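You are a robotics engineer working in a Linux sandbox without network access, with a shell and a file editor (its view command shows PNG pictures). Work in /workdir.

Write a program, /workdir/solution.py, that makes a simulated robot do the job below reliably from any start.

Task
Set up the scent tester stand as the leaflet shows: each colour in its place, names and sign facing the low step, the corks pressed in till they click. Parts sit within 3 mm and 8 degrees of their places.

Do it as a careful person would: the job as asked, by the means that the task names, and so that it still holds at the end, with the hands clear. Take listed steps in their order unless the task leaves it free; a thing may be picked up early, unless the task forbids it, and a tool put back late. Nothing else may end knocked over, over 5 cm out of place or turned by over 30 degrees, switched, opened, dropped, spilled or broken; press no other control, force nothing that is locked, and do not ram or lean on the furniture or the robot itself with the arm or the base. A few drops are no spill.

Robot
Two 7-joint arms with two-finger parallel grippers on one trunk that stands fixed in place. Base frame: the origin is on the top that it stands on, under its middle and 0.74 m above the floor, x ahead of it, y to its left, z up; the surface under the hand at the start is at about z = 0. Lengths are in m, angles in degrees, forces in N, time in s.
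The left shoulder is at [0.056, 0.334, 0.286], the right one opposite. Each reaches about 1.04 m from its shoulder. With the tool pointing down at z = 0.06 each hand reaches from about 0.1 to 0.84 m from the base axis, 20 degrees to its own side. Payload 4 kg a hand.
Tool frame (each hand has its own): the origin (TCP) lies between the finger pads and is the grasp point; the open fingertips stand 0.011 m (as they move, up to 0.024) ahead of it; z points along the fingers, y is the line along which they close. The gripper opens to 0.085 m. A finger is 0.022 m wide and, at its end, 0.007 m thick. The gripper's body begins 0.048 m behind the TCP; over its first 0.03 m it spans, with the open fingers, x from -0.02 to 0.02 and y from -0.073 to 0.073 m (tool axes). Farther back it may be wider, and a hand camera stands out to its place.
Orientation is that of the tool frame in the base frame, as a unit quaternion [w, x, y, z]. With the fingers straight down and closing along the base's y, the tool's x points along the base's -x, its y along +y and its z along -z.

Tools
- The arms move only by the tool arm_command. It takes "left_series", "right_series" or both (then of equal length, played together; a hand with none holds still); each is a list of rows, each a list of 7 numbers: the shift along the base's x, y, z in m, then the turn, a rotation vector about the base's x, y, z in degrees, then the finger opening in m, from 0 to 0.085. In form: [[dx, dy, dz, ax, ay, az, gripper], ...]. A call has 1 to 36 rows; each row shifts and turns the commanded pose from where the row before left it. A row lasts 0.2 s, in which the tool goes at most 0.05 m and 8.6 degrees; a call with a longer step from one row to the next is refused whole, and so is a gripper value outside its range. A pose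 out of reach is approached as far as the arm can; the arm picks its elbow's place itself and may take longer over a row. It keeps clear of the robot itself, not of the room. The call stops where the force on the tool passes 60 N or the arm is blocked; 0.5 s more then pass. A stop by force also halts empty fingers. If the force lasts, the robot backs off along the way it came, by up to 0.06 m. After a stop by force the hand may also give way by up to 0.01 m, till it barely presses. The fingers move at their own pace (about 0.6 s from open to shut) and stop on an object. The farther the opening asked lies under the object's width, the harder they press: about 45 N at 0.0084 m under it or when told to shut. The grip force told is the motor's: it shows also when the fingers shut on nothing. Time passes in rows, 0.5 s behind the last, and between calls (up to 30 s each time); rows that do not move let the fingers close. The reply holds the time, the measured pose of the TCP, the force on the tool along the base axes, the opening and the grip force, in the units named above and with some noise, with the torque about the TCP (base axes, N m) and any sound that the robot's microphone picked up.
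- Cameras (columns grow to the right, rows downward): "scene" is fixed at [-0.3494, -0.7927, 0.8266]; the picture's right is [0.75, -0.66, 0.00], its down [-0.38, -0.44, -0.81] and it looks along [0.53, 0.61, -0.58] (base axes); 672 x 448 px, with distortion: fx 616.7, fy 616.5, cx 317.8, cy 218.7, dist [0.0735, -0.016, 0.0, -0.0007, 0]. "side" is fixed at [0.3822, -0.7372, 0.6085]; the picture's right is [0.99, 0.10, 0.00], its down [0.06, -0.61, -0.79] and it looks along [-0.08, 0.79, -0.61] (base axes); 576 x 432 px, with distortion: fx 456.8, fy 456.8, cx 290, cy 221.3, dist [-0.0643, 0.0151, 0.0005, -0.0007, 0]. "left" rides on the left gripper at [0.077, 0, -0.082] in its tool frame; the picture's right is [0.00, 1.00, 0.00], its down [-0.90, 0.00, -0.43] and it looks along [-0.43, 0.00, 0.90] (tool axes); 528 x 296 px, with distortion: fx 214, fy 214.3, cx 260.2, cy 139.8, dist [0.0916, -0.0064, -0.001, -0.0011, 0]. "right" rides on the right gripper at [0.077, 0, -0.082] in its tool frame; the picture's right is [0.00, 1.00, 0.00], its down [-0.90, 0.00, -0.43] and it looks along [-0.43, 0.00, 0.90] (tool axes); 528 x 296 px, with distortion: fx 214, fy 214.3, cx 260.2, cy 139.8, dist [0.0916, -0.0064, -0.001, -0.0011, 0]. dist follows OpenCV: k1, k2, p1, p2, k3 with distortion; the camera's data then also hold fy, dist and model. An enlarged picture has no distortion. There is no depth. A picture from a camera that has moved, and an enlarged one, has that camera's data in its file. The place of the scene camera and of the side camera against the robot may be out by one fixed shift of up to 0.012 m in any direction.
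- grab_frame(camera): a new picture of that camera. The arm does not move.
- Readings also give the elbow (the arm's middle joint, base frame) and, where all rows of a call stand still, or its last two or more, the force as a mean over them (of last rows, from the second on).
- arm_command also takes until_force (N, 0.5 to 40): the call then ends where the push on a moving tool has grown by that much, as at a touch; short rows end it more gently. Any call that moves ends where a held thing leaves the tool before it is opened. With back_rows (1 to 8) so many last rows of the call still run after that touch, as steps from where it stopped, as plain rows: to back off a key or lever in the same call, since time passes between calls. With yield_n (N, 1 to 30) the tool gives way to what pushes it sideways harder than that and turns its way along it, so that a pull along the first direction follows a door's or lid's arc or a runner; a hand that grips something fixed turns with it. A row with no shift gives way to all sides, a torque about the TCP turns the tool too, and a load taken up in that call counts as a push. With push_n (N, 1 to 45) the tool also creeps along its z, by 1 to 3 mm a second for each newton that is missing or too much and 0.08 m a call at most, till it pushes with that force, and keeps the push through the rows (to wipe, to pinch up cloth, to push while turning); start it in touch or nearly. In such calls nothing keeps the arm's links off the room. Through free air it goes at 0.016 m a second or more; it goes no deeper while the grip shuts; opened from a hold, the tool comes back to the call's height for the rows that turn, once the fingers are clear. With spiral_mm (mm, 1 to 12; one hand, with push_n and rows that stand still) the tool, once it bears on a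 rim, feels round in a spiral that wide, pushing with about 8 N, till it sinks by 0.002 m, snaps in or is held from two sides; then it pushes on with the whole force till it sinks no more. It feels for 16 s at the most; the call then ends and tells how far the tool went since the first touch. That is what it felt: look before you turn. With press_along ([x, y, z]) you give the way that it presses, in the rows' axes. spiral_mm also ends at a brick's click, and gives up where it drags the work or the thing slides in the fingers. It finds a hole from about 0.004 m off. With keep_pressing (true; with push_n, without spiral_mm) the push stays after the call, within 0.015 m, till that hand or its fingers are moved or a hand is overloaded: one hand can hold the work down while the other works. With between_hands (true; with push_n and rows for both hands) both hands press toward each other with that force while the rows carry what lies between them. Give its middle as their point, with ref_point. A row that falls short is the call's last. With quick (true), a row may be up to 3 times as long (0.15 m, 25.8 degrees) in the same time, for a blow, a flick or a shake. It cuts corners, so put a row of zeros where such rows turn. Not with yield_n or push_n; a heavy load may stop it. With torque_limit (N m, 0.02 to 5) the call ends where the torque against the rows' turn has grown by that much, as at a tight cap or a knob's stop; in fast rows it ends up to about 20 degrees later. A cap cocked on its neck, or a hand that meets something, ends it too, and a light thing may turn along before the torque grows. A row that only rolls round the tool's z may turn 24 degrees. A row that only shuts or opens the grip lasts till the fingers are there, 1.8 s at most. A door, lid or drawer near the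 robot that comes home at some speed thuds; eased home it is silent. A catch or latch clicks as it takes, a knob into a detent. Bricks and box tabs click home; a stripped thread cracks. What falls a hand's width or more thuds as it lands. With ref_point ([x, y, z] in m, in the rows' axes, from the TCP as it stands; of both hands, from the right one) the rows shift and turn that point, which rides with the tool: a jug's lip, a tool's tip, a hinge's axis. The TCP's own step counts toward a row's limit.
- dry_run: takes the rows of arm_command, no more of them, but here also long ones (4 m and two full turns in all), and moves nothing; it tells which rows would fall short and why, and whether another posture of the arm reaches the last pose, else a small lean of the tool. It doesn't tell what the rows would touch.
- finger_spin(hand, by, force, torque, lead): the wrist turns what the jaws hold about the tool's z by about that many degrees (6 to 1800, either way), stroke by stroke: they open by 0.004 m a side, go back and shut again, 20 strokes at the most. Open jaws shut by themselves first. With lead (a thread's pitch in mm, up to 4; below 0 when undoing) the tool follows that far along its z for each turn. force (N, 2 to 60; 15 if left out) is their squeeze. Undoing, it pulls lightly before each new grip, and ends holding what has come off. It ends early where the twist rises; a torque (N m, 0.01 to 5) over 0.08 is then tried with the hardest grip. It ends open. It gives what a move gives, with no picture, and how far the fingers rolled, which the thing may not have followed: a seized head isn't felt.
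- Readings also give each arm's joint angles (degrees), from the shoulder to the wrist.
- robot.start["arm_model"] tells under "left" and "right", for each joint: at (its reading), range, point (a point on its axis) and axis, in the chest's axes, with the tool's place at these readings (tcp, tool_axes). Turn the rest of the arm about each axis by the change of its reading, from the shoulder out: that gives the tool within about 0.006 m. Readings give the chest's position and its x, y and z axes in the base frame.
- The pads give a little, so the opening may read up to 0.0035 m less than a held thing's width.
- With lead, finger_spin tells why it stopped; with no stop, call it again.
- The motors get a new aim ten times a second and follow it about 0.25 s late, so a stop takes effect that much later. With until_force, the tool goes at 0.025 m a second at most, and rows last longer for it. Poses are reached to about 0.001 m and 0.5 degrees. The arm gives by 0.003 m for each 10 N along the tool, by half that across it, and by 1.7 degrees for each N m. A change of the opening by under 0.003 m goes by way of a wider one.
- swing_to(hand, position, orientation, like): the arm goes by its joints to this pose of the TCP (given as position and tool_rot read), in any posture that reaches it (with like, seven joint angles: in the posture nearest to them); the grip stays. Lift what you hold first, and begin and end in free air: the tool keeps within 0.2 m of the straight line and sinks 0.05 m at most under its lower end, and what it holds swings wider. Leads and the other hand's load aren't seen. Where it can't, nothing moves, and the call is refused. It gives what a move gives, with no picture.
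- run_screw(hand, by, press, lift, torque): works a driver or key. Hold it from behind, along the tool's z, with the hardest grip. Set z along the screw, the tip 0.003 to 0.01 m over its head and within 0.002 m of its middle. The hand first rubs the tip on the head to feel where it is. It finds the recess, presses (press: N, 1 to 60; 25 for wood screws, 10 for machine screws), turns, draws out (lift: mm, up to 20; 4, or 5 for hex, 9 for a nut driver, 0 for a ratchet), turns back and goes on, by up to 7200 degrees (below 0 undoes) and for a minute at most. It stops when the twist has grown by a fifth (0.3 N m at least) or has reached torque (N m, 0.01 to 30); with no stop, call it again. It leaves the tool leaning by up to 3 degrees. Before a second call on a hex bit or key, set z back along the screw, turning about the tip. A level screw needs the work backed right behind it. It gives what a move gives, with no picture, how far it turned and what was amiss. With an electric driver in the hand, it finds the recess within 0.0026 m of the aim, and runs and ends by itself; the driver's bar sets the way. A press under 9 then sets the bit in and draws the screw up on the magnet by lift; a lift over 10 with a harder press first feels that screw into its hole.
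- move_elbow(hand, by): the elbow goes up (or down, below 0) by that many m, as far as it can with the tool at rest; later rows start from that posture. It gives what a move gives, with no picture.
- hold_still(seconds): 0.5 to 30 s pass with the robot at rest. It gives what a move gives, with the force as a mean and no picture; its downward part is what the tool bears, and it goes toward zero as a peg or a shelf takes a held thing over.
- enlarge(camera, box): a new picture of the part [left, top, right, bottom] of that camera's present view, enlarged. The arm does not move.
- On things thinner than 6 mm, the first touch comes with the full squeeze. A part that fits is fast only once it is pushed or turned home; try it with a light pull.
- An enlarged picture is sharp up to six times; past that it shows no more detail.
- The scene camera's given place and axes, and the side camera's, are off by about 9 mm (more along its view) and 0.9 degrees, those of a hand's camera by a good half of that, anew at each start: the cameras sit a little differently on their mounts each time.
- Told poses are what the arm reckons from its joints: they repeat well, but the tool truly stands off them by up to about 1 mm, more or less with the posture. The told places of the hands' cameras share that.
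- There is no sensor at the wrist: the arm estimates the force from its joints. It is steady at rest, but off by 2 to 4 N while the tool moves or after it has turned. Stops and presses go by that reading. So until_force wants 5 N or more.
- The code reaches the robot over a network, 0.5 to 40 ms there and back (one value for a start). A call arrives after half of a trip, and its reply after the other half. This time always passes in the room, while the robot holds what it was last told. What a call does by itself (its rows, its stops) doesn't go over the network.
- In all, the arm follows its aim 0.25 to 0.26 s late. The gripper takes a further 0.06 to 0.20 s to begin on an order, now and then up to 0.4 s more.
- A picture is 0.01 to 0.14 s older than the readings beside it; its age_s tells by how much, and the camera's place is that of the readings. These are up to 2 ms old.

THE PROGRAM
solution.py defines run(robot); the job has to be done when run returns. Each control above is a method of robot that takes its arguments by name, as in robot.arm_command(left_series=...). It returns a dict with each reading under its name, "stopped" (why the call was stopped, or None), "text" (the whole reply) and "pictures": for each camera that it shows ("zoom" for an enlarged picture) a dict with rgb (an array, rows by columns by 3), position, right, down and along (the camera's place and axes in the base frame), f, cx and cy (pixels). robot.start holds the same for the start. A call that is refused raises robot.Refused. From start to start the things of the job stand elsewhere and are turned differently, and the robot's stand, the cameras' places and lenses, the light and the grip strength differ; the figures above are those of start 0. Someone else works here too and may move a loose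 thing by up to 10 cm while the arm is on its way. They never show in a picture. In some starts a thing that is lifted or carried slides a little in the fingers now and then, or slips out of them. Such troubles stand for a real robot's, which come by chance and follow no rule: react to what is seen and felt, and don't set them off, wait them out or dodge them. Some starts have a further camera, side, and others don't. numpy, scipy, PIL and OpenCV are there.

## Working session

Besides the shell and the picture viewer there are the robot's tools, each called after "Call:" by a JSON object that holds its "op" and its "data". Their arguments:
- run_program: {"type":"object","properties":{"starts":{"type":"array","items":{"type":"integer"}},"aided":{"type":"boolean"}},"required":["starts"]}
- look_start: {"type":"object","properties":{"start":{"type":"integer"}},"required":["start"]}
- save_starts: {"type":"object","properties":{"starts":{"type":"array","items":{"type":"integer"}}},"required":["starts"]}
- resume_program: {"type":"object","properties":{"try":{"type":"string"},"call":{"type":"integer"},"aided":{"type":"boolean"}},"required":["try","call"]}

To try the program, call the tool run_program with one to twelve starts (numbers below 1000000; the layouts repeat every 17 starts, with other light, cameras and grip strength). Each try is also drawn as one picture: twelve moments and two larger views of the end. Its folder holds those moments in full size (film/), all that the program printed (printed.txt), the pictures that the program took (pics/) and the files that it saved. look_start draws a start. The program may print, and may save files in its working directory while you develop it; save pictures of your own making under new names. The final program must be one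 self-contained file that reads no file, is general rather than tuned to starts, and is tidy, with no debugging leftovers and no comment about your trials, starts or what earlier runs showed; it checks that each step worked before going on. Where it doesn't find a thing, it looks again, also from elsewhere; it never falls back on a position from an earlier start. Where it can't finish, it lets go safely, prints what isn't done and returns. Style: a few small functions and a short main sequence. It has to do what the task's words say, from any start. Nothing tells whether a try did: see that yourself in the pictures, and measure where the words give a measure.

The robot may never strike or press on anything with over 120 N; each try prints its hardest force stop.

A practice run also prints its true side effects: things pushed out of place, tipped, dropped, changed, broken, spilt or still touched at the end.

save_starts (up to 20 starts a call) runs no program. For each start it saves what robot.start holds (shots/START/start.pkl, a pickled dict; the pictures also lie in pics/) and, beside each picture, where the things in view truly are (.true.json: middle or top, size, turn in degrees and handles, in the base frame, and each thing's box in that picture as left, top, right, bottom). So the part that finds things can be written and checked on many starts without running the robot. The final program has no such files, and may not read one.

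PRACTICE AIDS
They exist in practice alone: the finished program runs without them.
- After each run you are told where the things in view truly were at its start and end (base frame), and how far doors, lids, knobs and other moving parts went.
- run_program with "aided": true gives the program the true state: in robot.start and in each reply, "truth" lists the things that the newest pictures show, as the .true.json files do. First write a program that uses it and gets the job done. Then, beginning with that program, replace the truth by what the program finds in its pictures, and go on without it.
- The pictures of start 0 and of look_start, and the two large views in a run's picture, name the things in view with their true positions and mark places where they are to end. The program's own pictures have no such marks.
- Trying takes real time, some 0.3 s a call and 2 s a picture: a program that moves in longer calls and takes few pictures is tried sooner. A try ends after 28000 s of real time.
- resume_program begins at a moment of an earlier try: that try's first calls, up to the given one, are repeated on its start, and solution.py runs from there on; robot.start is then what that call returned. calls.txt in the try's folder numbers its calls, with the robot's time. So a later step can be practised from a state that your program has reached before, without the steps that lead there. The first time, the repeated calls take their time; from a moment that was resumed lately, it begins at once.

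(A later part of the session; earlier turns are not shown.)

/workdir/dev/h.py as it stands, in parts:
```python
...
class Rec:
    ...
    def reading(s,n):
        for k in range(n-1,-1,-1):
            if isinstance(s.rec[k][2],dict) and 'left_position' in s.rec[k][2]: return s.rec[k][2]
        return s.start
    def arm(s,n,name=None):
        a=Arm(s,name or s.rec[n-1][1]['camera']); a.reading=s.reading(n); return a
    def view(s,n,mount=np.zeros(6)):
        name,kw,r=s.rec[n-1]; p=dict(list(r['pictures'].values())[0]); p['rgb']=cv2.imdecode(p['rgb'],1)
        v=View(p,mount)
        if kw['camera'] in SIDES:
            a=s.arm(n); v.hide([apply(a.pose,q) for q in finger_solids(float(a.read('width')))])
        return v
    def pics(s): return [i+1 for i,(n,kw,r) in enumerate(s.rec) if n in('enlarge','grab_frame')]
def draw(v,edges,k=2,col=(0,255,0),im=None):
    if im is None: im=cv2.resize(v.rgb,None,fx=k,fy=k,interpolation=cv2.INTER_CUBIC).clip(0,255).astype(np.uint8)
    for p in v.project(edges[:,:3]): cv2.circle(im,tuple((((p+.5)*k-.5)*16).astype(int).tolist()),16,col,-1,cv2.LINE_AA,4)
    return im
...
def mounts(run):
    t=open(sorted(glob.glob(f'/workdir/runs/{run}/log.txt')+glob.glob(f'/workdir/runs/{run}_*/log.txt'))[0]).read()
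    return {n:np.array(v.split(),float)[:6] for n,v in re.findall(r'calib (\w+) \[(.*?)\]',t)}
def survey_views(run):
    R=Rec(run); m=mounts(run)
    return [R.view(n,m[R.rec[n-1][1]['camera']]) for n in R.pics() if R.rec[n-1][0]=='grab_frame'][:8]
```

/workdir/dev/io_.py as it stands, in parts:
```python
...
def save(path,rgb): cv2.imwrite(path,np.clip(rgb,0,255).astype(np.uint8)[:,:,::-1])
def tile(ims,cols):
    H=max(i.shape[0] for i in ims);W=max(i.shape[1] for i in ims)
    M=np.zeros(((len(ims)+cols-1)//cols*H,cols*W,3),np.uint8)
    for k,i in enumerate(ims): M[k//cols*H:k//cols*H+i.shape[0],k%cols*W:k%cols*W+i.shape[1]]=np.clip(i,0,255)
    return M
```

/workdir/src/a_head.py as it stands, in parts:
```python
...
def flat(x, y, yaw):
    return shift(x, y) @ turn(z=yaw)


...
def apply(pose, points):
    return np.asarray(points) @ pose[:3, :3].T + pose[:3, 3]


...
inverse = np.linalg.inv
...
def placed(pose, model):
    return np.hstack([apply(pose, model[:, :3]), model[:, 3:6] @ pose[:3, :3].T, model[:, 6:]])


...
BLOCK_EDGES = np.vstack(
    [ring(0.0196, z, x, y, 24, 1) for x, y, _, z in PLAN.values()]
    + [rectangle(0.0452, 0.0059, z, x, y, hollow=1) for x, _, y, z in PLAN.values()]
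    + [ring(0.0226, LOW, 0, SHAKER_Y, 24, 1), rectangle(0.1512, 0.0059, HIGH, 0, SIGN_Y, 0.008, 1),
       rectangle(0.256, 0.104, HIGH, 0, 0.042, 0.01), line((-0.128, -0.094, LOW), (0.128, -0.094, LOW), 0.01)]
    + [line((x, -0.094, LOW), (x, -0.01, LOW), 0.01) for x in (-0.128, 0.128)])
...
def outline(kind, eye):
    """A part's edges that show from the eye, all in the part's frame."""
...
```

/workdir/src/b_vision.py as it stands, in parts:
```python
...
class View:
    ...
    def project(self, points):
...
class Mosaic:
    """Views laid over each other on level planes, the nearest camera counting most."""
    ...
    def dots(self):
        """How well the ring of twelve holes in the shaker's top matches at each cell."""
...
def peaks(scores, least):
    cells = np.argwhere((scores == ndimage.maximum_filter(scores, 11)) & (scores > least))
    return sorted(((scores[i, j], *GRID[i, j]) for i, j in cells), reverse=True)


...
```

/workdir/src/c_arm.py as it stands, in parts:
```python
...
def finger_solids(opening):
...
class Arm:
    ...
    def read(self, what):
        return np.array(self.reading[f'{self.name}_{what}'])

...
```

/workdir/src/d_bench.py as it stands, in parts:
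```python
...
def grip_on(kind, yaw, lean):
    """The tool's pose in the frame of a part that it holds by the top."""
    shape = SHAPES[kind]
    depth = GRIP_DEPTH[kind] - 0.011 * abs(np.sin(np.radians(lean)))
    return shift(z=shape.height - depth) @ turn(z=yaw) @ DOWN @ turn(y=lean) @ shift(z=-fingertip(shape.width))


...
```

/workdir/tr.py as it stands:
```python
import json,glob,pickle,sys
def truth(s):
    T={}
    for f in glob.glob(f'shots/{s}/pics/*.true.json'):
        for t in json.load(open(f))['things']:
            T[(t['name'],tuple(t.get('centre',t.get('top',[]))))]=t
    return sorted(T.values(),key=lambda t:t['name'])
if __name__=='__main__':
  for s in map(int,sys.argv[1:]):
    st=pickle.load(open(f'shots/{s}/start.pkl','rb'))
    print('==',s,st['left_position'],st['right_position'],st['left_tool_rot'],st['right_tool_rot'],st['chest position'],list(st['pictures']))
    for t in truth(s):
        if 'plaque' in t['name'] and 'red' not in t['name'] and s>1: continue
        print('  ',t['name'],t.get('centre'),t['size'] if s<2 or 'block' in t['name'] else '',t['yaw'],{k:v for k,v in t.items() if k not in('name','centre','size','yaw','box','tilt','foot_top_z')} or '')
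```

View /tmp/o.png

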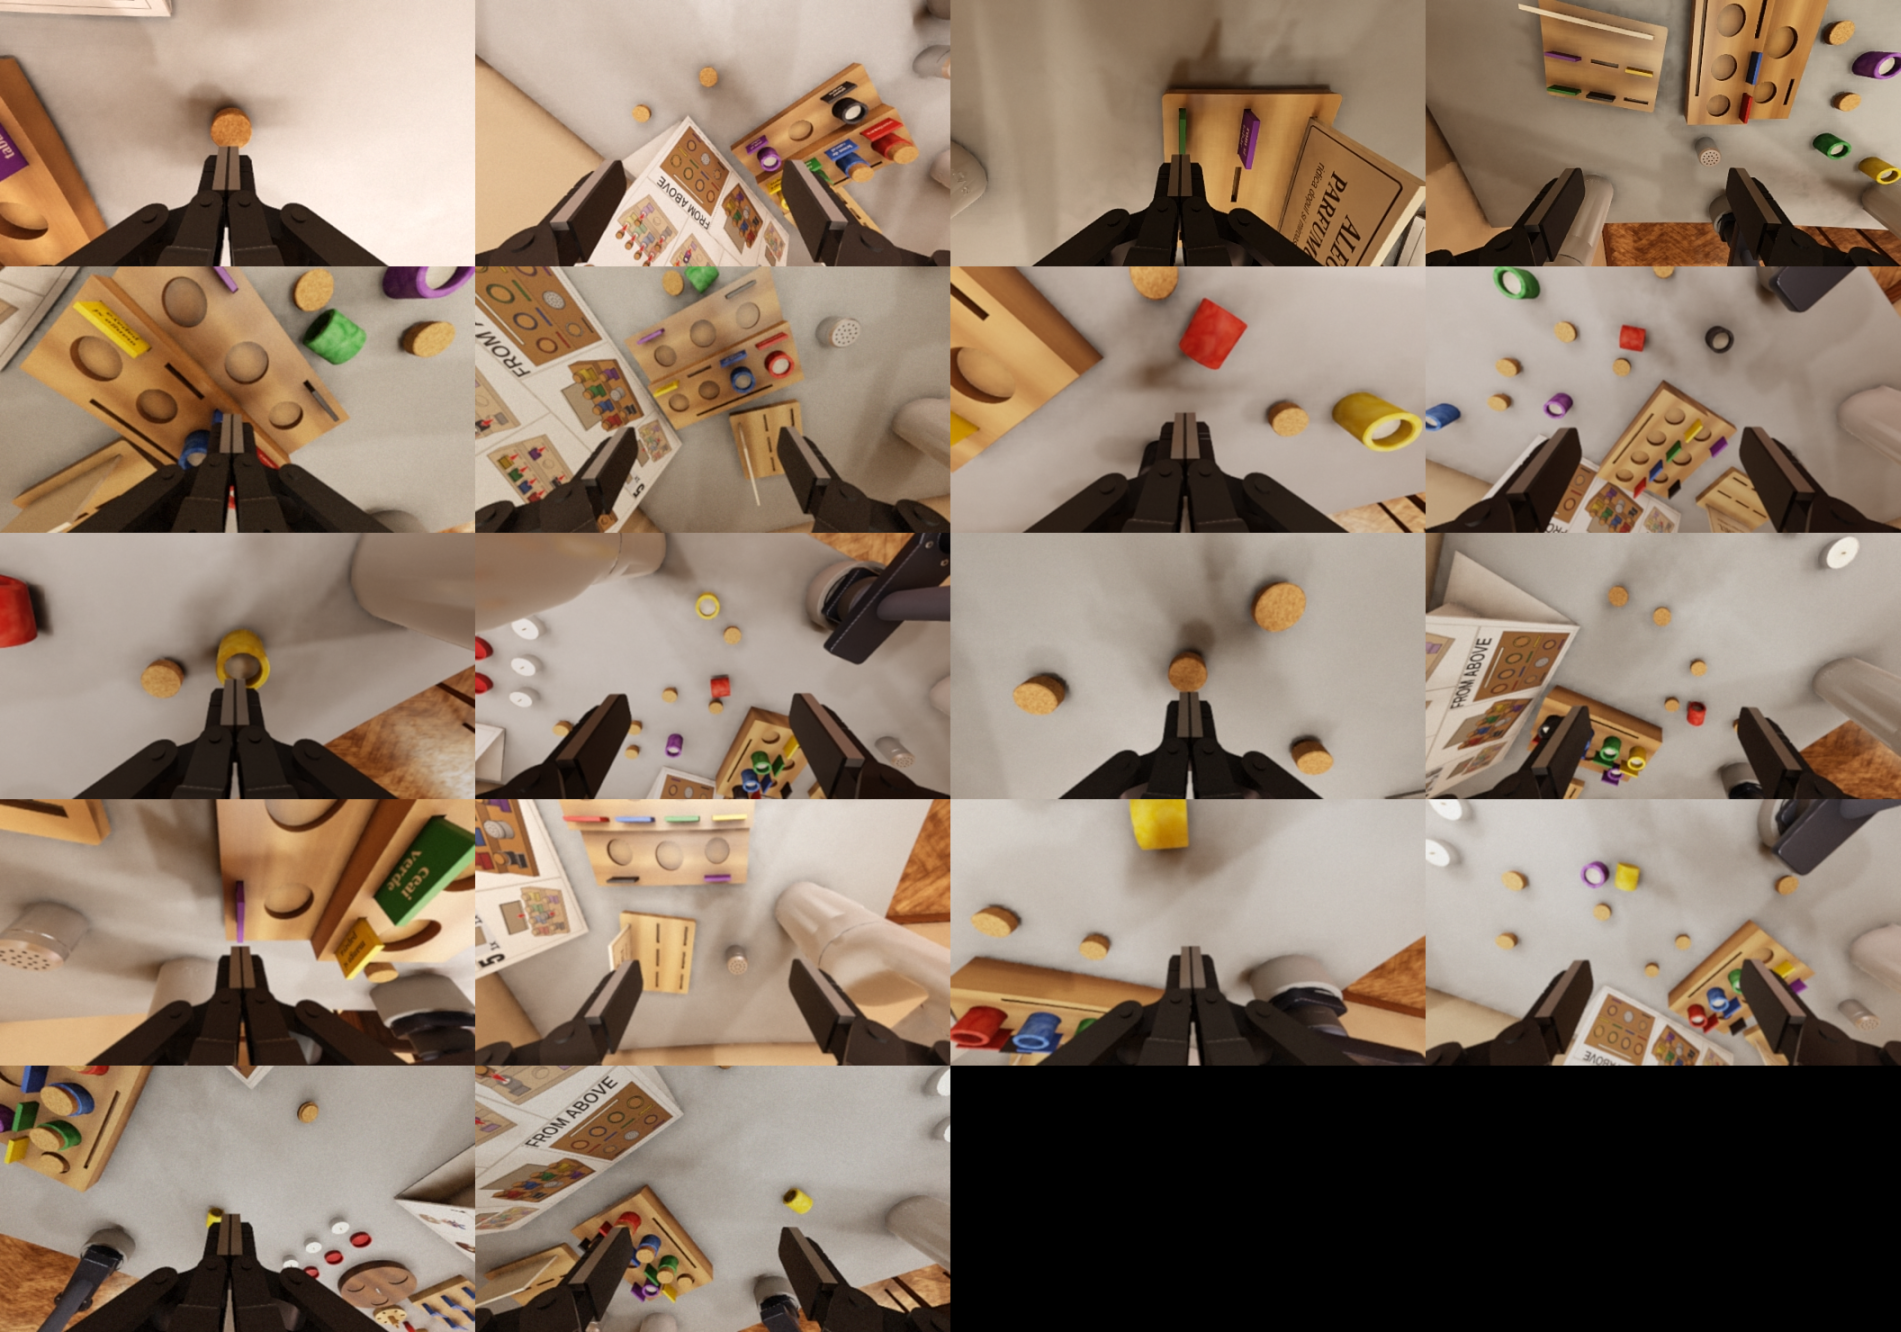

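```bash
cd /workdir; grep -v "^[0-9]* stock\|push_n" runs/012_start12/log.txt | cut -c1-150 | head -72; grep -h "calib" runs/012_start*/log.txt | cut -c1-150
```

```text
28 calib left [ 3.7587  2.1193  4.7436  0.0765 -0.0496  0.1346 -0.3268 -5.6123  0.72  ] 0.9585396039603961 [358.51 -18.8    0.   -98.28]
55 calib right [-2.7701  3.6897 -5.6878  0.3598 -0.0542 -0.1734 -0.3111  0.1392  0.1512] 0.977342314758114 [358.69 -18.51   0.   -98.13]
55 rack [357.48 268.48   0.   -99.75] 0.8293075684380032 leaflet [525.43  23.     0.   -93.13]
55 == plaque red
55   plan right 1.1 grip [  -0.      0.    -46.09   -0.      0.   -180.  ] yaw 80
59   seen [-0.29 -1.16 -0.    0.    0.    0.28] 0.86 | T [ 0.   0.1 -0. ] 0
69   in hand [-1.32  0.18  4.33 -0.   -1.61 -0.  ] 0.7 block [ 0.33  0.07 -0.02] 0.99 | T [0.3 1.8 3.9] 0
71   stop [ 0.23 -0.59  0.69  0.32 -0.02  0.13] []
75   check [-3.54 -0.2   9.5   0.    0.    0.  ] 0.75 [] | T [1.2 3.3 9.5] 0
75 == plaque blue
75   plan right 4.1 grip [  -0.      0.    -46.09   -0.      0.   -180.  ] yaw 80
80   seen [-0.03 -0.49 -0.    0.    0.    0.77] 0.96 | T [ 0.   0.6 -0. ] 0
91   in hand [-0.98  0.35  4.6   0.   -1.62 -0.  ] 0.62 block [-0.02  0.03  0.02] 1.0 | T [0.2 2.  3.7] 0
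93   stop [ 0.36 -0.05 -9.61 -0.09 -0.08  0.31] []
94   spiral [-0.81 -2.61  0.69 -1.03  0.32 -0.1 ] [] stopped in row 3 (right hand): it sank and bears again, or is held from two sides; the commanded 
98   check [ 0.88 -0.2  -1.29  0.    0.   -0.  ] 0.91 [] | T [ 0.8  0.6 -1.3] 0
98 == plaque green
98   plan right 0.1 grip [  -0.      0.    -46.09   -0.      0.   -180.  ] yaw 80
103   seen [ 1.    0.23 -0.    0.    0.    1.24] 0.86 | T [ 0.5 -0.1 -0. ] 0
114   in hand [-1.7   0.36  4.68 -0.   -0.81  0.  ] 0.64 block [-0.28  0.17 -0.06] 0.98 | T [0.7 1.7 4.5] 0
116   stop [ 0.17 -0.84  0.59 -0.01 -0.16 -0.  ] []
120   check [-3.69 -0.37  9.35  0.    0.    0.  ] 0.7 [] | T [0.7 4.  9.4] 0
120 == plaque yellow
120   plan right 4.2 grip [  -0.      0.    -46.09   -0.      0.   -180.  ] yaw 80
125   seen [-0.14  2.14 -0.    0.    0.    0.78] 0.95 | T [ 0.5  0.1 -0. ] 0
137   in hand [ 0.74  1.39 -1.33  0.   -0.42 -0.  ] 0.75 block [ 0.   -0.04  0.01] 0.97 | T [ 1.6 -0.9 -2.1] 0
139   stop [-0.24  0.08 -9.31 -0.16  0.01  0.1 ] []
140   spiral [-1.47 -2.87  0.89 -1.45  0.1   0.01] [] stopped in row 3 (right hand): it sank and bears again, or is held from two sides; the commanded
144   check [ 1.78 -0.06 -1.6   0.    0.   -0.  ] 0.87 [] | T [ 1.3  0.2 -1.6] 0
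144 == plaque black
144   plan right 0.2 grip [  -0.      0.    -46.09   -0.      0.   -180.  ] yaw 80
149   seen [ 0.69  2.12 -0.    0.    0.    1.47] 0.78 | T [ 0.2 -0.2 -0. ] 0
159   in hand [ 0.36 -0.11 -0.93 -0.   -1.09 -0.  ] 0.58 block [-0.24 -0.15  0.09] 0.9 | T [-0.5  0.1 -1.7] 1
161   stop [-0.08  0.23 -9.71 -0.16  0.01  0.35] []
162   spiral [-1.99 -2.52  0.79 -0.85  0.63  0.1 ] [] stopped in row 3 (right hand): it sank and bears again, or is held from two sides; the commanded
166   check [ 1.89 -0.16 -1.65  0.    0.    0.  ] 0.91 [] | T [ 1.2 -0.5 -1.6] 0
166 == plaque purple
166   plan left 6.7 grip [  0.     0.   -46.09   0.     0.     0.  ] yaw -100
173   seen [-0.72  2.19 -0.    0.    0.    0.27] 0.76 | T [ 0.9  1.  -0. ] 0
184   in hand [-0.22  0.7  -0.09 -0.   -0.27  0.  ] 0.89 block [ 0.19 -0.11 -0.16] 0.9 | T [ 1.2  2.2 -1.1] 0
186   stop [-0.54  0.89  0.39 -0.01 -0.16  0.1 ] []
190   check [ 0.54  0.35 -0.22  0.    0.    0.  ] 1.0 [] | T [ 0.6  1.4 -0.2] 0
190 == jar red
190   plan left 0.9 grip [  0.    0.  -40.7   0.    0.    0. ] yaw 30
194   seen [-0.21 -1.32  0.    0.    0.    0.  ] 0.82 | T [1.8 0.7 0. ] 0
204   in hand [-1.13 -0.49 -1.61 -0.    0.43 -0.  ] 0.92 block [ 0.87 -0.36 -0.  ] 0.96 | T [ 0.8 -0.3 -0.6] 0
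206   stop [ 0.24  0.27 -0.8   0.13 -0.09  0.19] []
210   check [ 0.71 -0.01 -0.64  0.    0.   -0.  ] 0.95 [] | T [ 1.  -0.1 -0.6] 0
210 == jar blue
210   plan left 0.0 grip [  0.    0.  -40.7   0.    0.    0. ] yaw -15
214   seen [-0.04  0.03  0.    0.    0.    0.  ] 0.94 | T [1. 1. 0.] 0
225   in hand [-0.59 -0.22 -1.73  0.    0.24 -0.  ] 0.9 block [-0.31 -0.05 -0.02] 0.96 | T [ 0.   0.1 -0.7] 0
227   stop [-0.24  0.12 -0.7  -0.13  0.09  0.05] []
231   check [ 0.24  0.06 -0.69  0.    0.   -0.  ] 0.87 [] | T [ 0.2  0.3 -0.7] 0
231 == jar green
231   plan right 6.9 grip [  4.72   0.   -42.49  -0.   -12.     0.  ] yaw -135
238   seen [ 0.23 -0.66  0.    0.    0.    0.  ] 0.92 | T [2.2 0.3 0. ] 0
245   MOVED green scent tester [0.634, -0.296, 0.079] 72.0 1 -> [0.35, -0.301, 0.316] 120.0 12
249   in hand [ 1.39  0.38 -0.66  0.    0.53 -0.  ] 0.94 block [-0.45  0.65  0.22] 0.95 | T [ 1.6  0.8 -1. ] 0
251   stop [-2.05 -0.18 -9.39 -0.12 -0.09  0.36] []
252   spiral [-4.21  3.25 -8.63  1.22  0.44 -2.48] [] stopped in row 3 (right hand): it sank and bears again, or is held from two sides; the commanded
256   check [ 0.56 -0.3  -0.51  0.    0.   -0.  ] 0.96 [] | T [ 0.7  1.1 -0.5] 0
256 == jar yellow
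256   plan left 9.8 grip [  8.5    0.   -43.17  -0.   -22.    -0.  ] yaw 15
264   seen [0.17 0.96 0.   0.   0.   0.  ] 0.8 | T [2.2 1.  0. ] 0
274   in hand [-0.83 -0.49 -1.25 -0.   -3.28  0.  ] 0.74 block [ 0.24 -0.23 -0.21] 0.86 | T [-0.1 -0.2 -0.8] 0
276   stop [ 0.16 -0.39 -0.32  0.22 -0.02 -0.25] []
280   check [ 0.72 -0.53 -1.04  0.    0.    0.  ] 0.93 [] | T [ 1.2  0.3 -1. ] 0
280 == jar black
280   plan left 0.1 grip [  0.    0.  -40.7   0.    0.    0. ] yaw 0
284   seen [ 0.41 -0.18  0.    0.    0.    0.  ] 0.76 | T [1.4 0.8 0. ] 0
296   in hand [-0.89 -0.03 -1.56  0.    0.45  0.  ] 0.71 block [ 0.41 -0.16  0.11] 0.89 | T [ 0.6  0.1 -1.2] 0
28 calib left [-0.2699 -5.4334  3.2555 -0.1146  0.1515  0.4765  4.5198 -1.489  -0.0061] 0.9714817110973342 [344.51  29.48   0.   -90.01]
55 calib right [-4.6837  0.9223  0.8271 -0.2047  0.1903  1.2532  0.8529 -0.3417 -0.2024] 0.9734403953057443 [344.17  28.63   0.   -90.21]
28 calib left [-4.2461  0.4106 -6.8295 -0.452   0.1763 -0.2835 -1.3404  2.5586  0.3631] 0.9736680955296999 [350.63  49.2    0.   -92.64]
55 calib right [  0.394   -2.5645 -10.4132  -0.1569  -0.0005  -0.761   -1.4993   0.151   -0.0945] 0.9556231003039514 [350.85  50.7    0.   -92.73]
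28 calib left [ 3.7587  2.1193  4.7436  0.0765 -0.0496  0.1346 -0.3268 -5.6123  0.72  ] 0.9585396039603961 [358.51 -18.8    0.   -98.28]
55 calib right [-2.7701  3.6897 -5.6878  0.3598 -0.0542 -0.1734 -0.3111  0.1392  0.1512] 0.977342314758114 [358.69 -18.51   0.   -98.13]
28 calib left [ 7.181   2.1509 -6.1311 -0.0074 -0.0514  0.2054 -1.2092 -8.0201  1.2557] 0.9559633027522936 [336.05  47.63   0.   -91.74]
55 calib right [ 7.127  -2.7109 -1.4635 -0.1029  0.0908  0.0493 -0.1622 -0.4425 -0.0362] 0.9798165137614679 [335.62  47.8    0.   -91.78]
28 calib left [-2.7453  2.1202  3.5604 -0.6778 -0.2353  0.4287 -2.8023 -8.7818  0.6824] 0.9694563225412339 [289.26 174.62   0.   177.68]
55 calib right [ 2.0977  2.5561  3.1381 -0.101   0.0371 -0.0627 -0.8251  0.4807 -0.0016] 0.9969211822660099 [290.06 174.11   0.   177.68]
28 calib left [ 3.6906  4.588   9.6935 -0.0521 -0.2009 -0.1178 -0.364   7.7437 -1.2458] 0.9888129272840274 [270.83 123.66   0.     4.75]
55 calib right [-0.8567 -2.552  -4.4759  0.0893  0.2981  0.2994 -0.6457 -0.1336  0.1086] 0.9480122324159022 [270.2  123.48   0.     4.86]
28 calib left [ 1.1029  2.1991 -1.9574 -0.0836  0.086  -0.0454 -1.5524  1.4226  0.1638] 0.9870848708487084 [380.45  33.42   0.     0.16]
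55 calib right [ 1.7471 -1.5564  0.7469  0.3244  0.4297 -0.3078  0.4233  0.0352 -0.1674] 0.9828641370869033 [380.87  33.46   0.    -0.  ]
28 calib left [ 0.1578  3.2357 12.0203 -0.8346 -0.1586  0.0955 -0.1674 -9.8632  0.3558] 0.9764414135151891 [ 381.14   95.83    0.   -173.64]
55 calib right [-1.8098 -3.1566  2.4663  0.2081 -0.2277 -0.2201  0.0717  0.057  -0.228 ] 0.9944410129709698 [ 381.07   95.76    0.   -173.87]
28 calib left [ 0.7722  2.0064 -2.7162  0.1365 -0.4736  0.0432  0.541   1.7506  0.4015] 0.947239263803681 [331.78   7.55   0.   -86.6 ]
55 calib right [ 1.1826  1.7233 -1.8214 -0.3112  0.1256 -0.474   0.8145 -1.1228  0.0262] 0.9692685925015365 [330.7    6.67   0.   -86.57]
28 calib left [ 1.8148  4.1252 -9.2894 -0.3633 -0.394   0.3532 -4.2201  0.2096  0.7449] 0.9524680073126143 [336.43 132.2    0.   -92.26]
55 calib right [ 2.2993  5.1145  4.8729  0.6187 -0.0208 -0.1349  0.5219  0.1629  0.0483] 0.9686539643515673 [336.57 131.68   0.   -92.21]
```

```bash
cd /workdir; cat > /tmp/a.py <<'E'
exec(open('dev/h.py').read())
run='012_start12'; R=Rec(run); m=mounts(run); ims=[]
for n,yaw in ((69,180),(91,180),(137,180),(159,180)):
    v=R.view(n,m['right']); a=R.arm(n)
    pose=a.pose@inverse(grip_on('plaque',yaw,0))
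    e=placed(pose,outline('plaque',(inverse(pose)@v.pose)[:3,3]))
    im=draw(v,e,3)
    for s in finger_solids(float(a.read('width'))):
        p=apply(a.pose,s); im=draw(v,np.hstack([p,p]),3,(255,0,0),im)
    im=draw(v,placed(flat(.35869,-.01851,-98.13),BLOCK_EDGES),3,(0,255,255),im)
    c=(v.project(apply(pose,[(0,0,.02)]))[0]*3).astype(int)
    ims.append(im[max(0,c[1]-350):c[1]+350,max(0,c[0]-230):c[0]+230])
    t=[t for t in R.rec[n-1][2]['truth'] if 'plaque' in t['name'] and t['foot_top_z'][0]>.04]
    print(n,t,apply(pose,(0,0,.017)), R.reading(n)['right_joint angles'])
save('/tmp/o.png',tile(ims,4))
E
python3 /tmp/a.py; sed -n '/== plaque blue/,/== plaque green/p' runs/012_start12/full.txt | cut -c1-130
```

```text
69 [{'name': 'red name plaque', 'centre': [0.375, 0.073, 0.089], 'size': [0.044, 0.005, 0.034], 'yaw': -98.0, 'tilt': 0, 'foot_top_z': [0.072, 0.106]}] [0.375 0.073 0.089] [50.4, 38.4, -2.1, 88.6, 1.4, 53.1, 28.6]
91 [{'name': 'blue name plaque', 'centre': [0.366, 0.011, 0.089], 'size': [0.044, 0.005, 0.034], 'yaw': -98.0, 'tilt': 0, 'foot_top_z': [0.072, 0.106]}] [0.366 0.012 0.088] [46.7, 32.7, -2.0, 100.0, 1.6, 47.2, 32.2]
137 [{'name': 'yellow name plaque', 'centre': [0.348, -0.111, 0.089], 'size': [0.044, 0.005, 0.034], 'yaw': -98.0, 'tilt': 0, 'foot_top_z': [0.072, 0.106]}] [ 0.348 -0.111  0.088] [35.1, 23.3, -2.4, 118.3, 1.5, 38.4, 43.2]
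159 [{'name': 'black name plaque', 'centre': [0.29, 0.07, 0.065], 'size': [0.044, 0.005, 0.034], 'yaw': -98.0, 'tilt': 1, 'foot_top_z': [0.047, 0.082]}] [0.29  0.07  0.064] [58.7, 35.4, -2.1, 100.8, 2.0, 43.9, 19.8]
== plaque blue
  plan right 4.1 grip [  -0.      0.    -46.09   -0.      0.   -180.  ] yaw 80
  #76 arm_com r  t=140.9 p=[0.3748, 0.0729, 0.1418] F=[-0.7, -0.3, -1.1] w=0.012 g=0.1  
  #77 swing_t r  t=142.9 p=[0.3821, 0.1767, 0.1902] F=[-1.1, -1.8, -2.6] w=0.012 g=0.1  
  #78 swing_t r  t=144.4 p=[0.3573, 0.2683, 0.1123] F=[0.1, -1.1, 0.1] w=0.012 g=0.1  
  #80 enlarge r {'box': [174, 82, 355, 183]}  
  seen [-0.03 -0.49 -0.    0.    0.    0.77] 0.96 | T [ 0.   0.6 -0. ] 0
  #81 arm_com r  t=146.4 p=[0.3569, 0.2682, 0.0921] F=[0.2, 0.7, -0.5] w=0.012 g=0.0  
  #82 arm_com r {'until_force': 8} t=148.9 p=[0.3572, 0.2685, 0.0519] F=[-0.8, -1.0, 0.3] w=0.012 g=0.0  
  #83 arm_com r  t=149.8 p=[0.3573, 0.2685, 0.0519] F=[-1.7, -0.5, 0.3] w=0.0048 g=25.2  
  #84 arm_com r  t=152.3 p=[0.3571, 0.2687, 0.1129] F=[-1.4, -1.3, -0.6] w=0.0048 g=25.9  
  #86 enlarge r {'box': [173, 120, 357, 223]}  
  #87 swing_t r  t=155.1 p=[0.3843, 0.15, 0.1933] F=[-1.4, 0.3, -0.2] w=0.0048 g=25.5  
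  #88 swing_t r  t=157.2 p=[0.366, 0.0111, 0.142] F=[-0.2, -0.1, 0.7] w=0.0048 g=25.4  
  #89 arm_com r {'until_force': 10} t=158.8 p=[0.3654, 0.0115, 0.117] F=[-0.4, -1.4, 0.2] w=0.0048 g=25.5  
  #91 enlarge r {'box': [114, 53, 416, 223]}  
  in hand [-0.98  0.35  4.6   0.   -1.62 -0.  ] 0.62 block [-0.02  0.03  0.02] 1.0 | T [0.2 2.  3.7] 0
  #92 arm_com r {'until_force': 10} t=161.1 p=[0.3654, 0.0113, 0.0968] F=[0.7, 0.1, 0.2] w=0.0048 g=25.0  
  #93 arm_com r {'until_force': 8} t=162.9 p=[0.3661, 0.0118, 0.0917] F=[-1.2, 0.5, 1.4] w=0.0048 g=25.3 STOP stopped in row 6 (ri
  stop [ 0.36 -0.05 -9.61 -0.09 -0.08  0.31] []
  #94 arm_com r {'push_n': 10, 'spiral_mm': 4, 'press_along': [0, 0, -1]} t=168.6 p=[0.3634, 0.011, 0.0814] F=[-0.6, 0.9, 0.6] w=0
  spiral [-0.81 -2.61  0.69 -1.03  0.32 -0.1 ] [] stopped in row 3 (right hand): it sank and bears again, or is held from two side
  #95 arm_com r  t=169.7 p=[0.3633, 0.011, 0.0813] F=[-1.4, 0.9, -1.0] w=0.012 g=0.0  
  #96 arm_com r  t=171.0 p=[0.3635, 0.0113, 0.1418] F=[-0.8, 1.2, -2.1] w=0.012 g=0.1  
  #98 enlarge r {'box': [170, 83, 363, 191]}  
  check [ 0.88 -0.2  -1.29  0.    0.   -0.  ] 0.91 [] | T [ 0.8  0.6 -1.3] 0
== plaque green
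```

View /tmp/o.png

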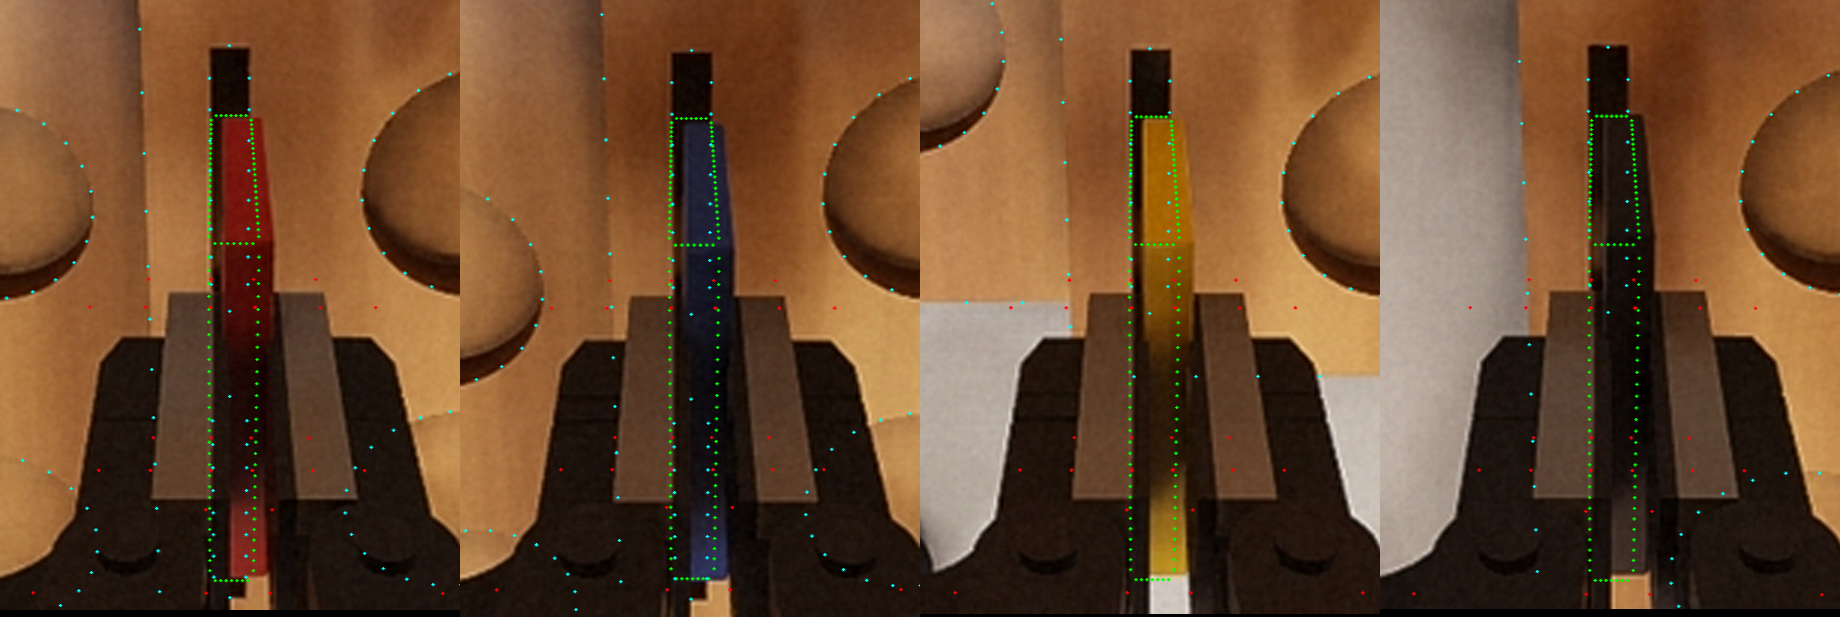

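```bash
cd /workdir; for s in 3 4 10 12 14; do echo "-- $s"; sed -n '/== sign/,/TROUBLE\|check/p' runs/012_start$s/log.txt | grep -v push_n | head -6 | cut -c1-140; done; grep -h -A2 "== plaque" runs/012_start10/log.txt | grep -v "^--" | cut -c1-120; sed -n '/== plaque purple/,/check/p' runs/012_start14/full.txt | cut -c1-130; cat > /tmp/a.py <<'E'
exec(open('dev/h.py').read())
ims=[]
for run,ns in (('012_start3',(538,551)),('012_start4',(528,531)),('012_start10',(141,144)),('012_start10',(556,561)),('012_start14',(158,169))):
    R=Rec(run); p=[k for k in R.pics() if ns[0]<=k<=ns[1]]; print(run,p)
    ims+= [R.view(k).rgb for k in p]
save('/tmp/o.png',tile(ims,3))
E
python3 /tmp/a.py
```

```text
-- 3
535 == sign None
535   plan right 1.0 grip [  0.     0.   -88.09   0.     0.     0.  ] yaw -100
539   seen [-1.33 -0.23 -0.    0.    0.    0.07] 0.98 | T [ 0.8  2.1 -0. ] 0
549   in hand [ 1.42  0.59 -2.76 -0.    0.08  0.  ] 0.69 block [ 0.34  0.52 -0.11] 0.98 | T [ 1.   1.  -2.7] 0
551   stop [ 0.09 -0.6  -9.31 -0.23  0.46  0.19] []
552   spiral [ 2.09 -0.2  -3.11 -0.    0.11 -0.04] [] chest axes: [[1.0, 0.0, 0.0001], [0.0, 1.0, 0.0], [-0.0001, 0.0, 1.0]]
-- 4
526 == sign None
526   plan left 0.7 grip [  -0.      0.    -88.09   -0.      0.   -180.  ] yaw 95
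530   seen [-0.04 -0.55 -0.    0.    0.   -2.11] 0.38 | T [1.6 0.3 0. ] 0
530 TROUBLE it is not where it was {'name': 'tester sign', 'centre': [0.443, 0.372, 0.051], 'size': [0.15, 0.005, 0.09], 'yaw': -84.0, 'tilt
542 == sign None
554 stock [('shaker', None, 228, 324)]
-- 10
552 == sign None
552   plan left 2.7 grip [  0.     0.   -88.09   0.     0.     0.  ] yaw -91
559   seen [-0.38  1.23 -0.    0.    0.   -4.11] 0.59 | T [4.4 0.2 0. ] 0
561 TROUBLE stopped in row 7 (left hand): the force on the tool changed by as much as was asked; the commanded pose now lies on the row's li
573 == sign None
585 stock [('shaker', None, 222, 276)]
-- 12
513 == sign None
513   plan left 0.4 grip [  -0.      0.    -88.09   -0.      0.   -180.  ] yaw 80
517   seen [-0.72  3.36 -0.    0.    0.    0.69] 0.98 | T [ 1.1  0.3 -0. ] 0
528   in hand [ 1.27  1.48  3.49 -0.   -0.57  0.  ] 0.85 block [ 0.99  0.13 -0.19] 0.84 | T [ 1.1 -1.   3.2] 0
530   stop [ 0.14  0.3  -9.21  0.16 -0.01 -0.08] []
531   spiral [-0.26 -3.08  1.19 -0.67 -0.28 -0.65] [] chest axes: [[1.0, 0.0, 0.0001], [0.0, 1.0, 0.0], [-0.0001, 0.0, 1.0]]
-- 14
440 == sign None
440   plan left 0.8 grip [  0.     0.   -88.09   0.     0.     0.  ] yaw -89
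444   seen [-1.21  2.57 -0.    0.    0.   -1.59] 0.52 | T [-5.1 -0.8  0. ] 7
446 TROUBLE stopped in row 6 (left hand): the force on the tool changed by as much as was asked; the commanded pose now lies on the row's li
458 == sign None
470 stock []
55 == plaque red
55   plan right 1.0 grip [  0.     0.   -46.09   0.     0.     0.  ] yaw -91
59   seen [-1.78 -0.79 -0.    0.    0.   -0.4 ] 0.94 | T [-1.5  2.4  0. ] 0
75 == plaque blue
75   plan left 6.8 grip [  0.     0.   -46.09   0.     0.     0.  ] yaw -91
82   seen [-0.47 -1.61 -0.    0.    0.   -0.3 ] 0.94 | T [-1.4  1.2  0. ] 0
99 == plaque green
99   plan left 0.3 grip [  0.     0.   -46.09   0.     0.     0.  ] yaw -91
103   seen [-0.52 -1.91 -0.    0.    0.   -0.41] 0.97 | T [-0.8  1.1  0. ] 0
119 == plaque yellow
119   plan left 4.2 grip [  0.     0.   -46.09   0.     0.     0.  ] yaw -91
123   seen [-0.48 -2.76 -0.    0.    0.    0.4 ] 0.85 | T [-1.5  0.3  0. ] 0
139 == plaque black
139   plan left 0.3 grip [  0.     0.   -46.09   0.     0.     0.  ] yaw -91
143   seen [-0.88  1.2  -0.    0.    0.   -0.19] 0.4 | T [4.4 0.4 0. ] 0
155 == plaque black
167 stock [('jar', 'yellow', 116, -4), ('jar', 'black', 370, -140), ('jar', 'blue', 168, 98), ('cork', None, 478, -178),
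182 stock [('jar', 'yellow', 116, -4), ('jar', 'black', 370, -136), ('jar', 'blue', 168, 100), ('jar', 'red', 438, -324)
194 == plaque purple
194   plan left 6.7 grip [  0.     0.   -46.09   0.     0.     0.  ] yaw -91
201   seen [ 1.21  1.09 -0.    0.    0.   -0.11] 0.43 | T [ 3.2 -0.5  0. ] 0
213 == plaque purple
225 stock [('jar', 'black', 368, -138), ('jar', 'yellow', 116, -4), ('jar', 'blue', 168, 98), ('cork', None, 498, 14), (
240 stock [('jar', 'yellow', 116, -4), ('jar', 'blue', 168, 100), ('jar', 'black', 368, -136), ('jar', 'red', 438, -324)
== plaque purple
  plan right 8.4 grip [   5.01    0.    -47.85   18.82    0.   -179.01] yaw 91
  #162 arm_com r  t=252.3 p=[0.2567, 0.128, 0.1176] F=[0.0, 0.0, -1.1] w=0.0119 g=0.1  
  #163 swing_t r  t=255.1 p=[0.2879, 0.3577, 0.1136] F=[-0.2, 0.2, -0.4] w=0.0119 g=0.0  
  #165 enlarge r {'box': [163, 103, 339, 202]}  
  seen [-0.24  0.12 -0.    0.    0.    3.89] 0.56 | T [ 0.2 -0.1  0. ] 0
  #166 arm_com r  t=257.1 p=[0.2885, 0.3578, 0.0934] F=[-0.7, 0.0, 0.5] w=0.0119 g=0.1  
  #167 arm_com r {'until_force': 8} t=259.6 p=[0.2887, 0.3585, 0.0537] F=[1.2, 0.4, 0.9] w=0.0119 g=0.1  
  MOVED tester sign [0.345, 0.304, 0.051] -89.0 0 -> [0.352, 0.306, 0.051] -86.0 7
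  #168 arm_com r  t=260.8 p=[0.2882, 0.3575, 0.0539] F=[0.8, 2.5, -0.2] w=0.0051 g=27.9  
  #169 arm_com r  t=263.3 p=[0.2884, 0.3574, 0.114] F=[0.7, 0.1, -3.1] w=0.0049 g=28.0  
  #171 enlarge r {'box': [156, 131, 340, 234]}  
  #172 swing_t r  t=268.8 p=[0.2522, -0.0323, 0.1202] F=[0.8, 1.5, -1.1] w=0.0049 g=28.1  
  #173 arm_com r {'until_force': 10} t=270.4 p=[0.2521, -0.0326, 0.0946] F=[-0.2, -1.1, 1.6] w=0.0049 g=27.6  
  #175 enlarge r {'box': [107, 73, 393, 234]}  
  in hand [ 0.47 -0.84 -0.89 -0.   -0.05 -0.  ] 0.92 block [0.51 0.2  0.  ] 0.9 | T [-1.7  0.  -0.9] 0
  #176 arm_com r {'until_force': 10} t=273.0 p=[0.2529, -0.0334, 0.0748] F=[0.5, 0.1, -0.2] w=0.0049 g=28.6  
  #177 arm_com r {'until_force': 8} t=275.4 p=[0.2529, -0.0336, 0.0599] F=[-0.9, 1.0, 1.3] w=0.0049 g=28.3 STOP stopped in row 9 (
  stop [-0.49  0.54 -0.15  0.01  0.02  0.07] []
  #178 arm_com r  t=276.5 p=[0.2529, -0.0337, 0.0598] F=[-1.2, 0.8, 0.4] w=0.0119 g=0.0  
  #179 arm_com r  t=278.1 p=[0.2521, -0.0335, 0.1201] F=[-1.8, 1.0, -2.6] w=0.0119 g=0.1  
  #181 enlarge r {'box': [157, 103, 344, 208]}  
  check [ 0.93 -0.73 -1.22  0.    0.    0.  ] 0.71 [] | T [-1.2  0.  -1.2] 0
012_start3 [539, 545, 549]
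012_start4 [530]
012_start10 [143]
012_start10 [559]
012_start14 [161, 165]
```

View /tmp/o.png

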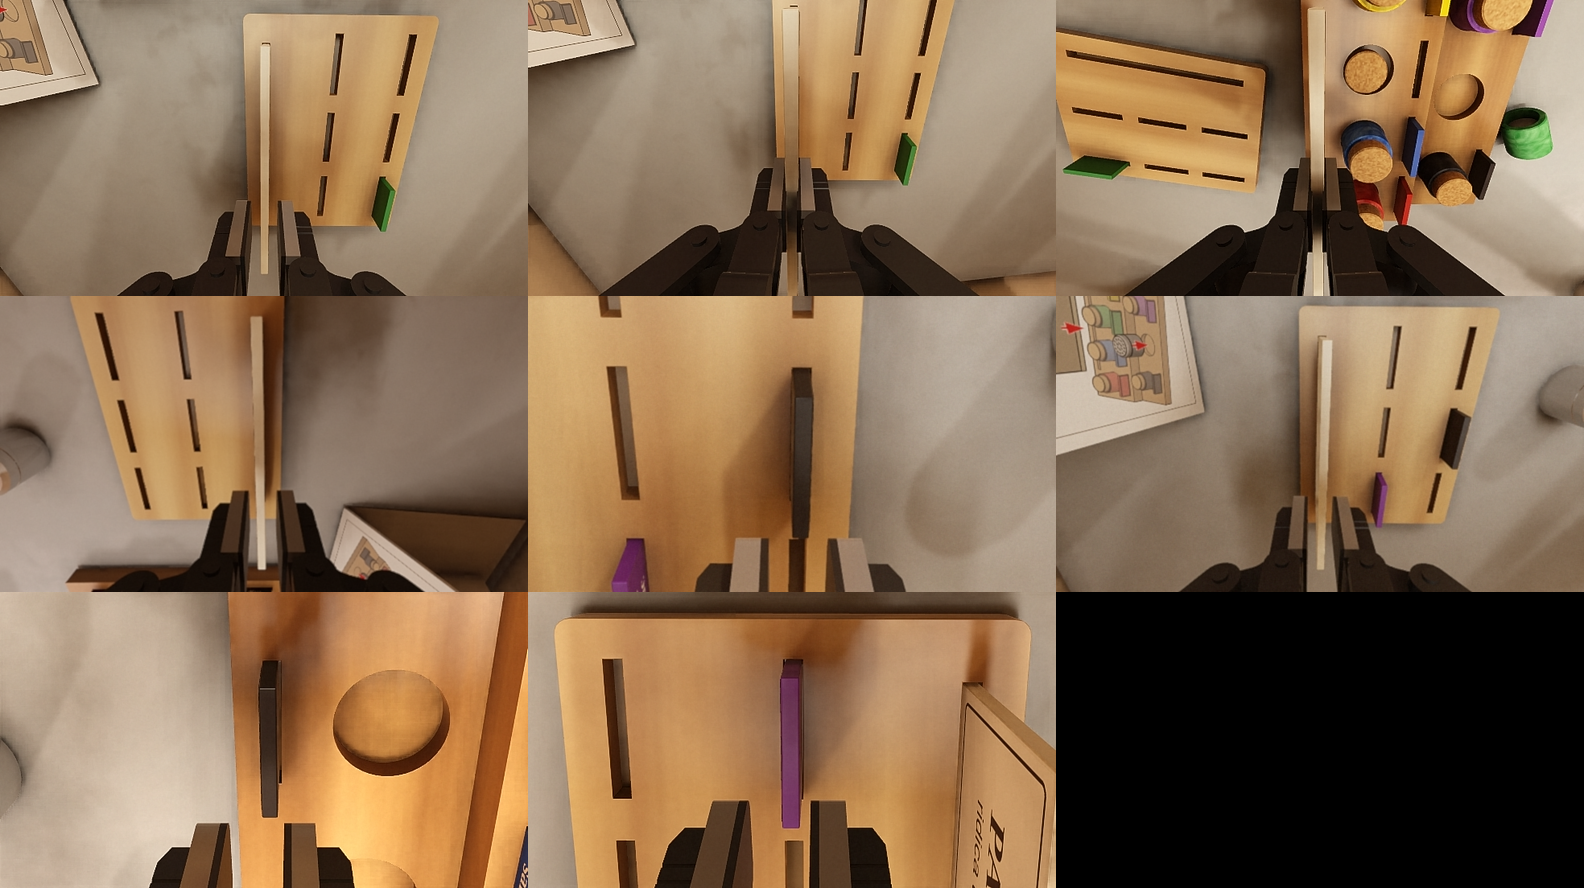

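```bash
cd /workdir; sed -n '/== cork purple/,/TROUBLE/p' runs/012_start5/full.txt | head -10 | cut -c1-130; grep -B1 "TROUBLE the block" runs/012_start[27]/log.txt | cut -c1-170; sed -n '/== sign/,/TROUBLE/p' runs/012_start12/full.txt | tail -7 | cut -c1-170; cat > /tmp/a.py <<'E'
exec(open('dev/h.py').read())
run='012_start5'
vs=survey_views(run); M=Mosaic(vs); d=M.dots()
print([np.round(p,3) for p in peaks(d,.4)][:4])
ims=[]
for v in vs[:2]:
    c=v.project(np.array([[.252,.324,.03]]))[0].astype(int); print(c)
    ims.append(v.rgb)
R=Rec('012_start2'); ims.append(R.view(466).rgb)
R=Rec('012_start7'); ims.append(R.view(497).rgb)
R=Rec('012_start0')
for n in R.pics()[-3:-1]: ims.append(R.view(n).rgb)
save('/tmp/o.png',tile(ims,3))
E
python3 /tmp/a.py
```

```text
== cork purple
  plan right 1.5 grip [  0.     0.   -32.82   0.     0.     0.  ] yaw 0
  #426 arm_com r  t=631.9 p=[0.285, 0.0813, 0.1351] F=[-0.9, 0.8, -1.2] w=0.0428 g=0.1  
  #427 swing_t r  t=635.1 p=[0.3497, -0.3004, 0.34] F=[-0.7, 0.7, -1.5] w=0.0428 g=0.0  
  #428 swing_t r  t=637.6 p=[0.5517, -0.3562, 0.0922] F=[0.3, 0.5, -1.3] w=0.0428 g=0.0  
  #430 enlarge r {'box': [182, 91, 335, 176]}  
  seen [0.67 0.39 0.   0.   0.   0.  ] 0.99 
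  #431 arm_com r  t=639.6 p=[0.5523, -0.3551, 0.0724] F=[-0.2, -0.1, -0.5] w=0.0428 g=0.0  
  #432 arm_com r {'until_force': 8} t=642.1 p=[0.5526, -0.3558, 0.0325] F=[-1.6, 0.1, 0.2] w=0.0428 g=0.1  
  #433 arm_com r  t=643.7 p=[0.5525, -0.3557, 0.0323] F=[-1.4, 0.3, 0.1] w=0.0 g=17.8  
runs/012_start2/log.txt-466   in hand [ 2.32  1.03  2.18 -0.   -3.55 -0.  ] 0.66 block [ 0.24 -0.26  0.04] 0.4 
runs/012_start2/log.txt:466 TROUBLE the block is not where it was 
--
runs/012_start7/log.txt-497   in hand [ 0.16 -0.99 -0.54  0.    0.43  0.  ] 0.83 block [1.46 0.07 0.02] 0.4 | T [-0.2 -1.4  0.2] 0
runs/012_start7/log.txt:497 TROUBLE the block is not where it was {'name': 'steel shaker', 'centre': [0.29, 0.135, 0.07], 'size': [0.044, 0.044, 0.048], 'yaw': -151.0, 't
  #566 grab_fr r   
  #567 swing_t r  t=936.4 p=[0.3502, -0.0597, 0.3199] F=[1.6, -2.8, -2.3] w=0.0852 g=0.0  
  #569 grab_fr r   
  #570 swing_t r  t=939.2 p=[0.3498, 0.1003, 0.3197] F=[0.6, -2.1, -1.2] w=0.0852 g=0.1  
  #572 grab_fr r   
stock [('shaker', None, 126, 18)]
TROUBLE it was not found {'name': 'tester sign', 'centre': [0.436, -0.031, 0.081], 'size': [0.15, 0.005, 0.09], 'yaw': -98.0, 'tilt': 3, 'foot_top_z': [0.036, 0.126]}
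[array([0.49 , 0.252, 0.326]), array([ 0.484,  0.672, -0.066]), array([ 0.46,  0.67, -0.16]), array([0.449, 0.482, 0.298])]
[324  50]
[313 140]
```

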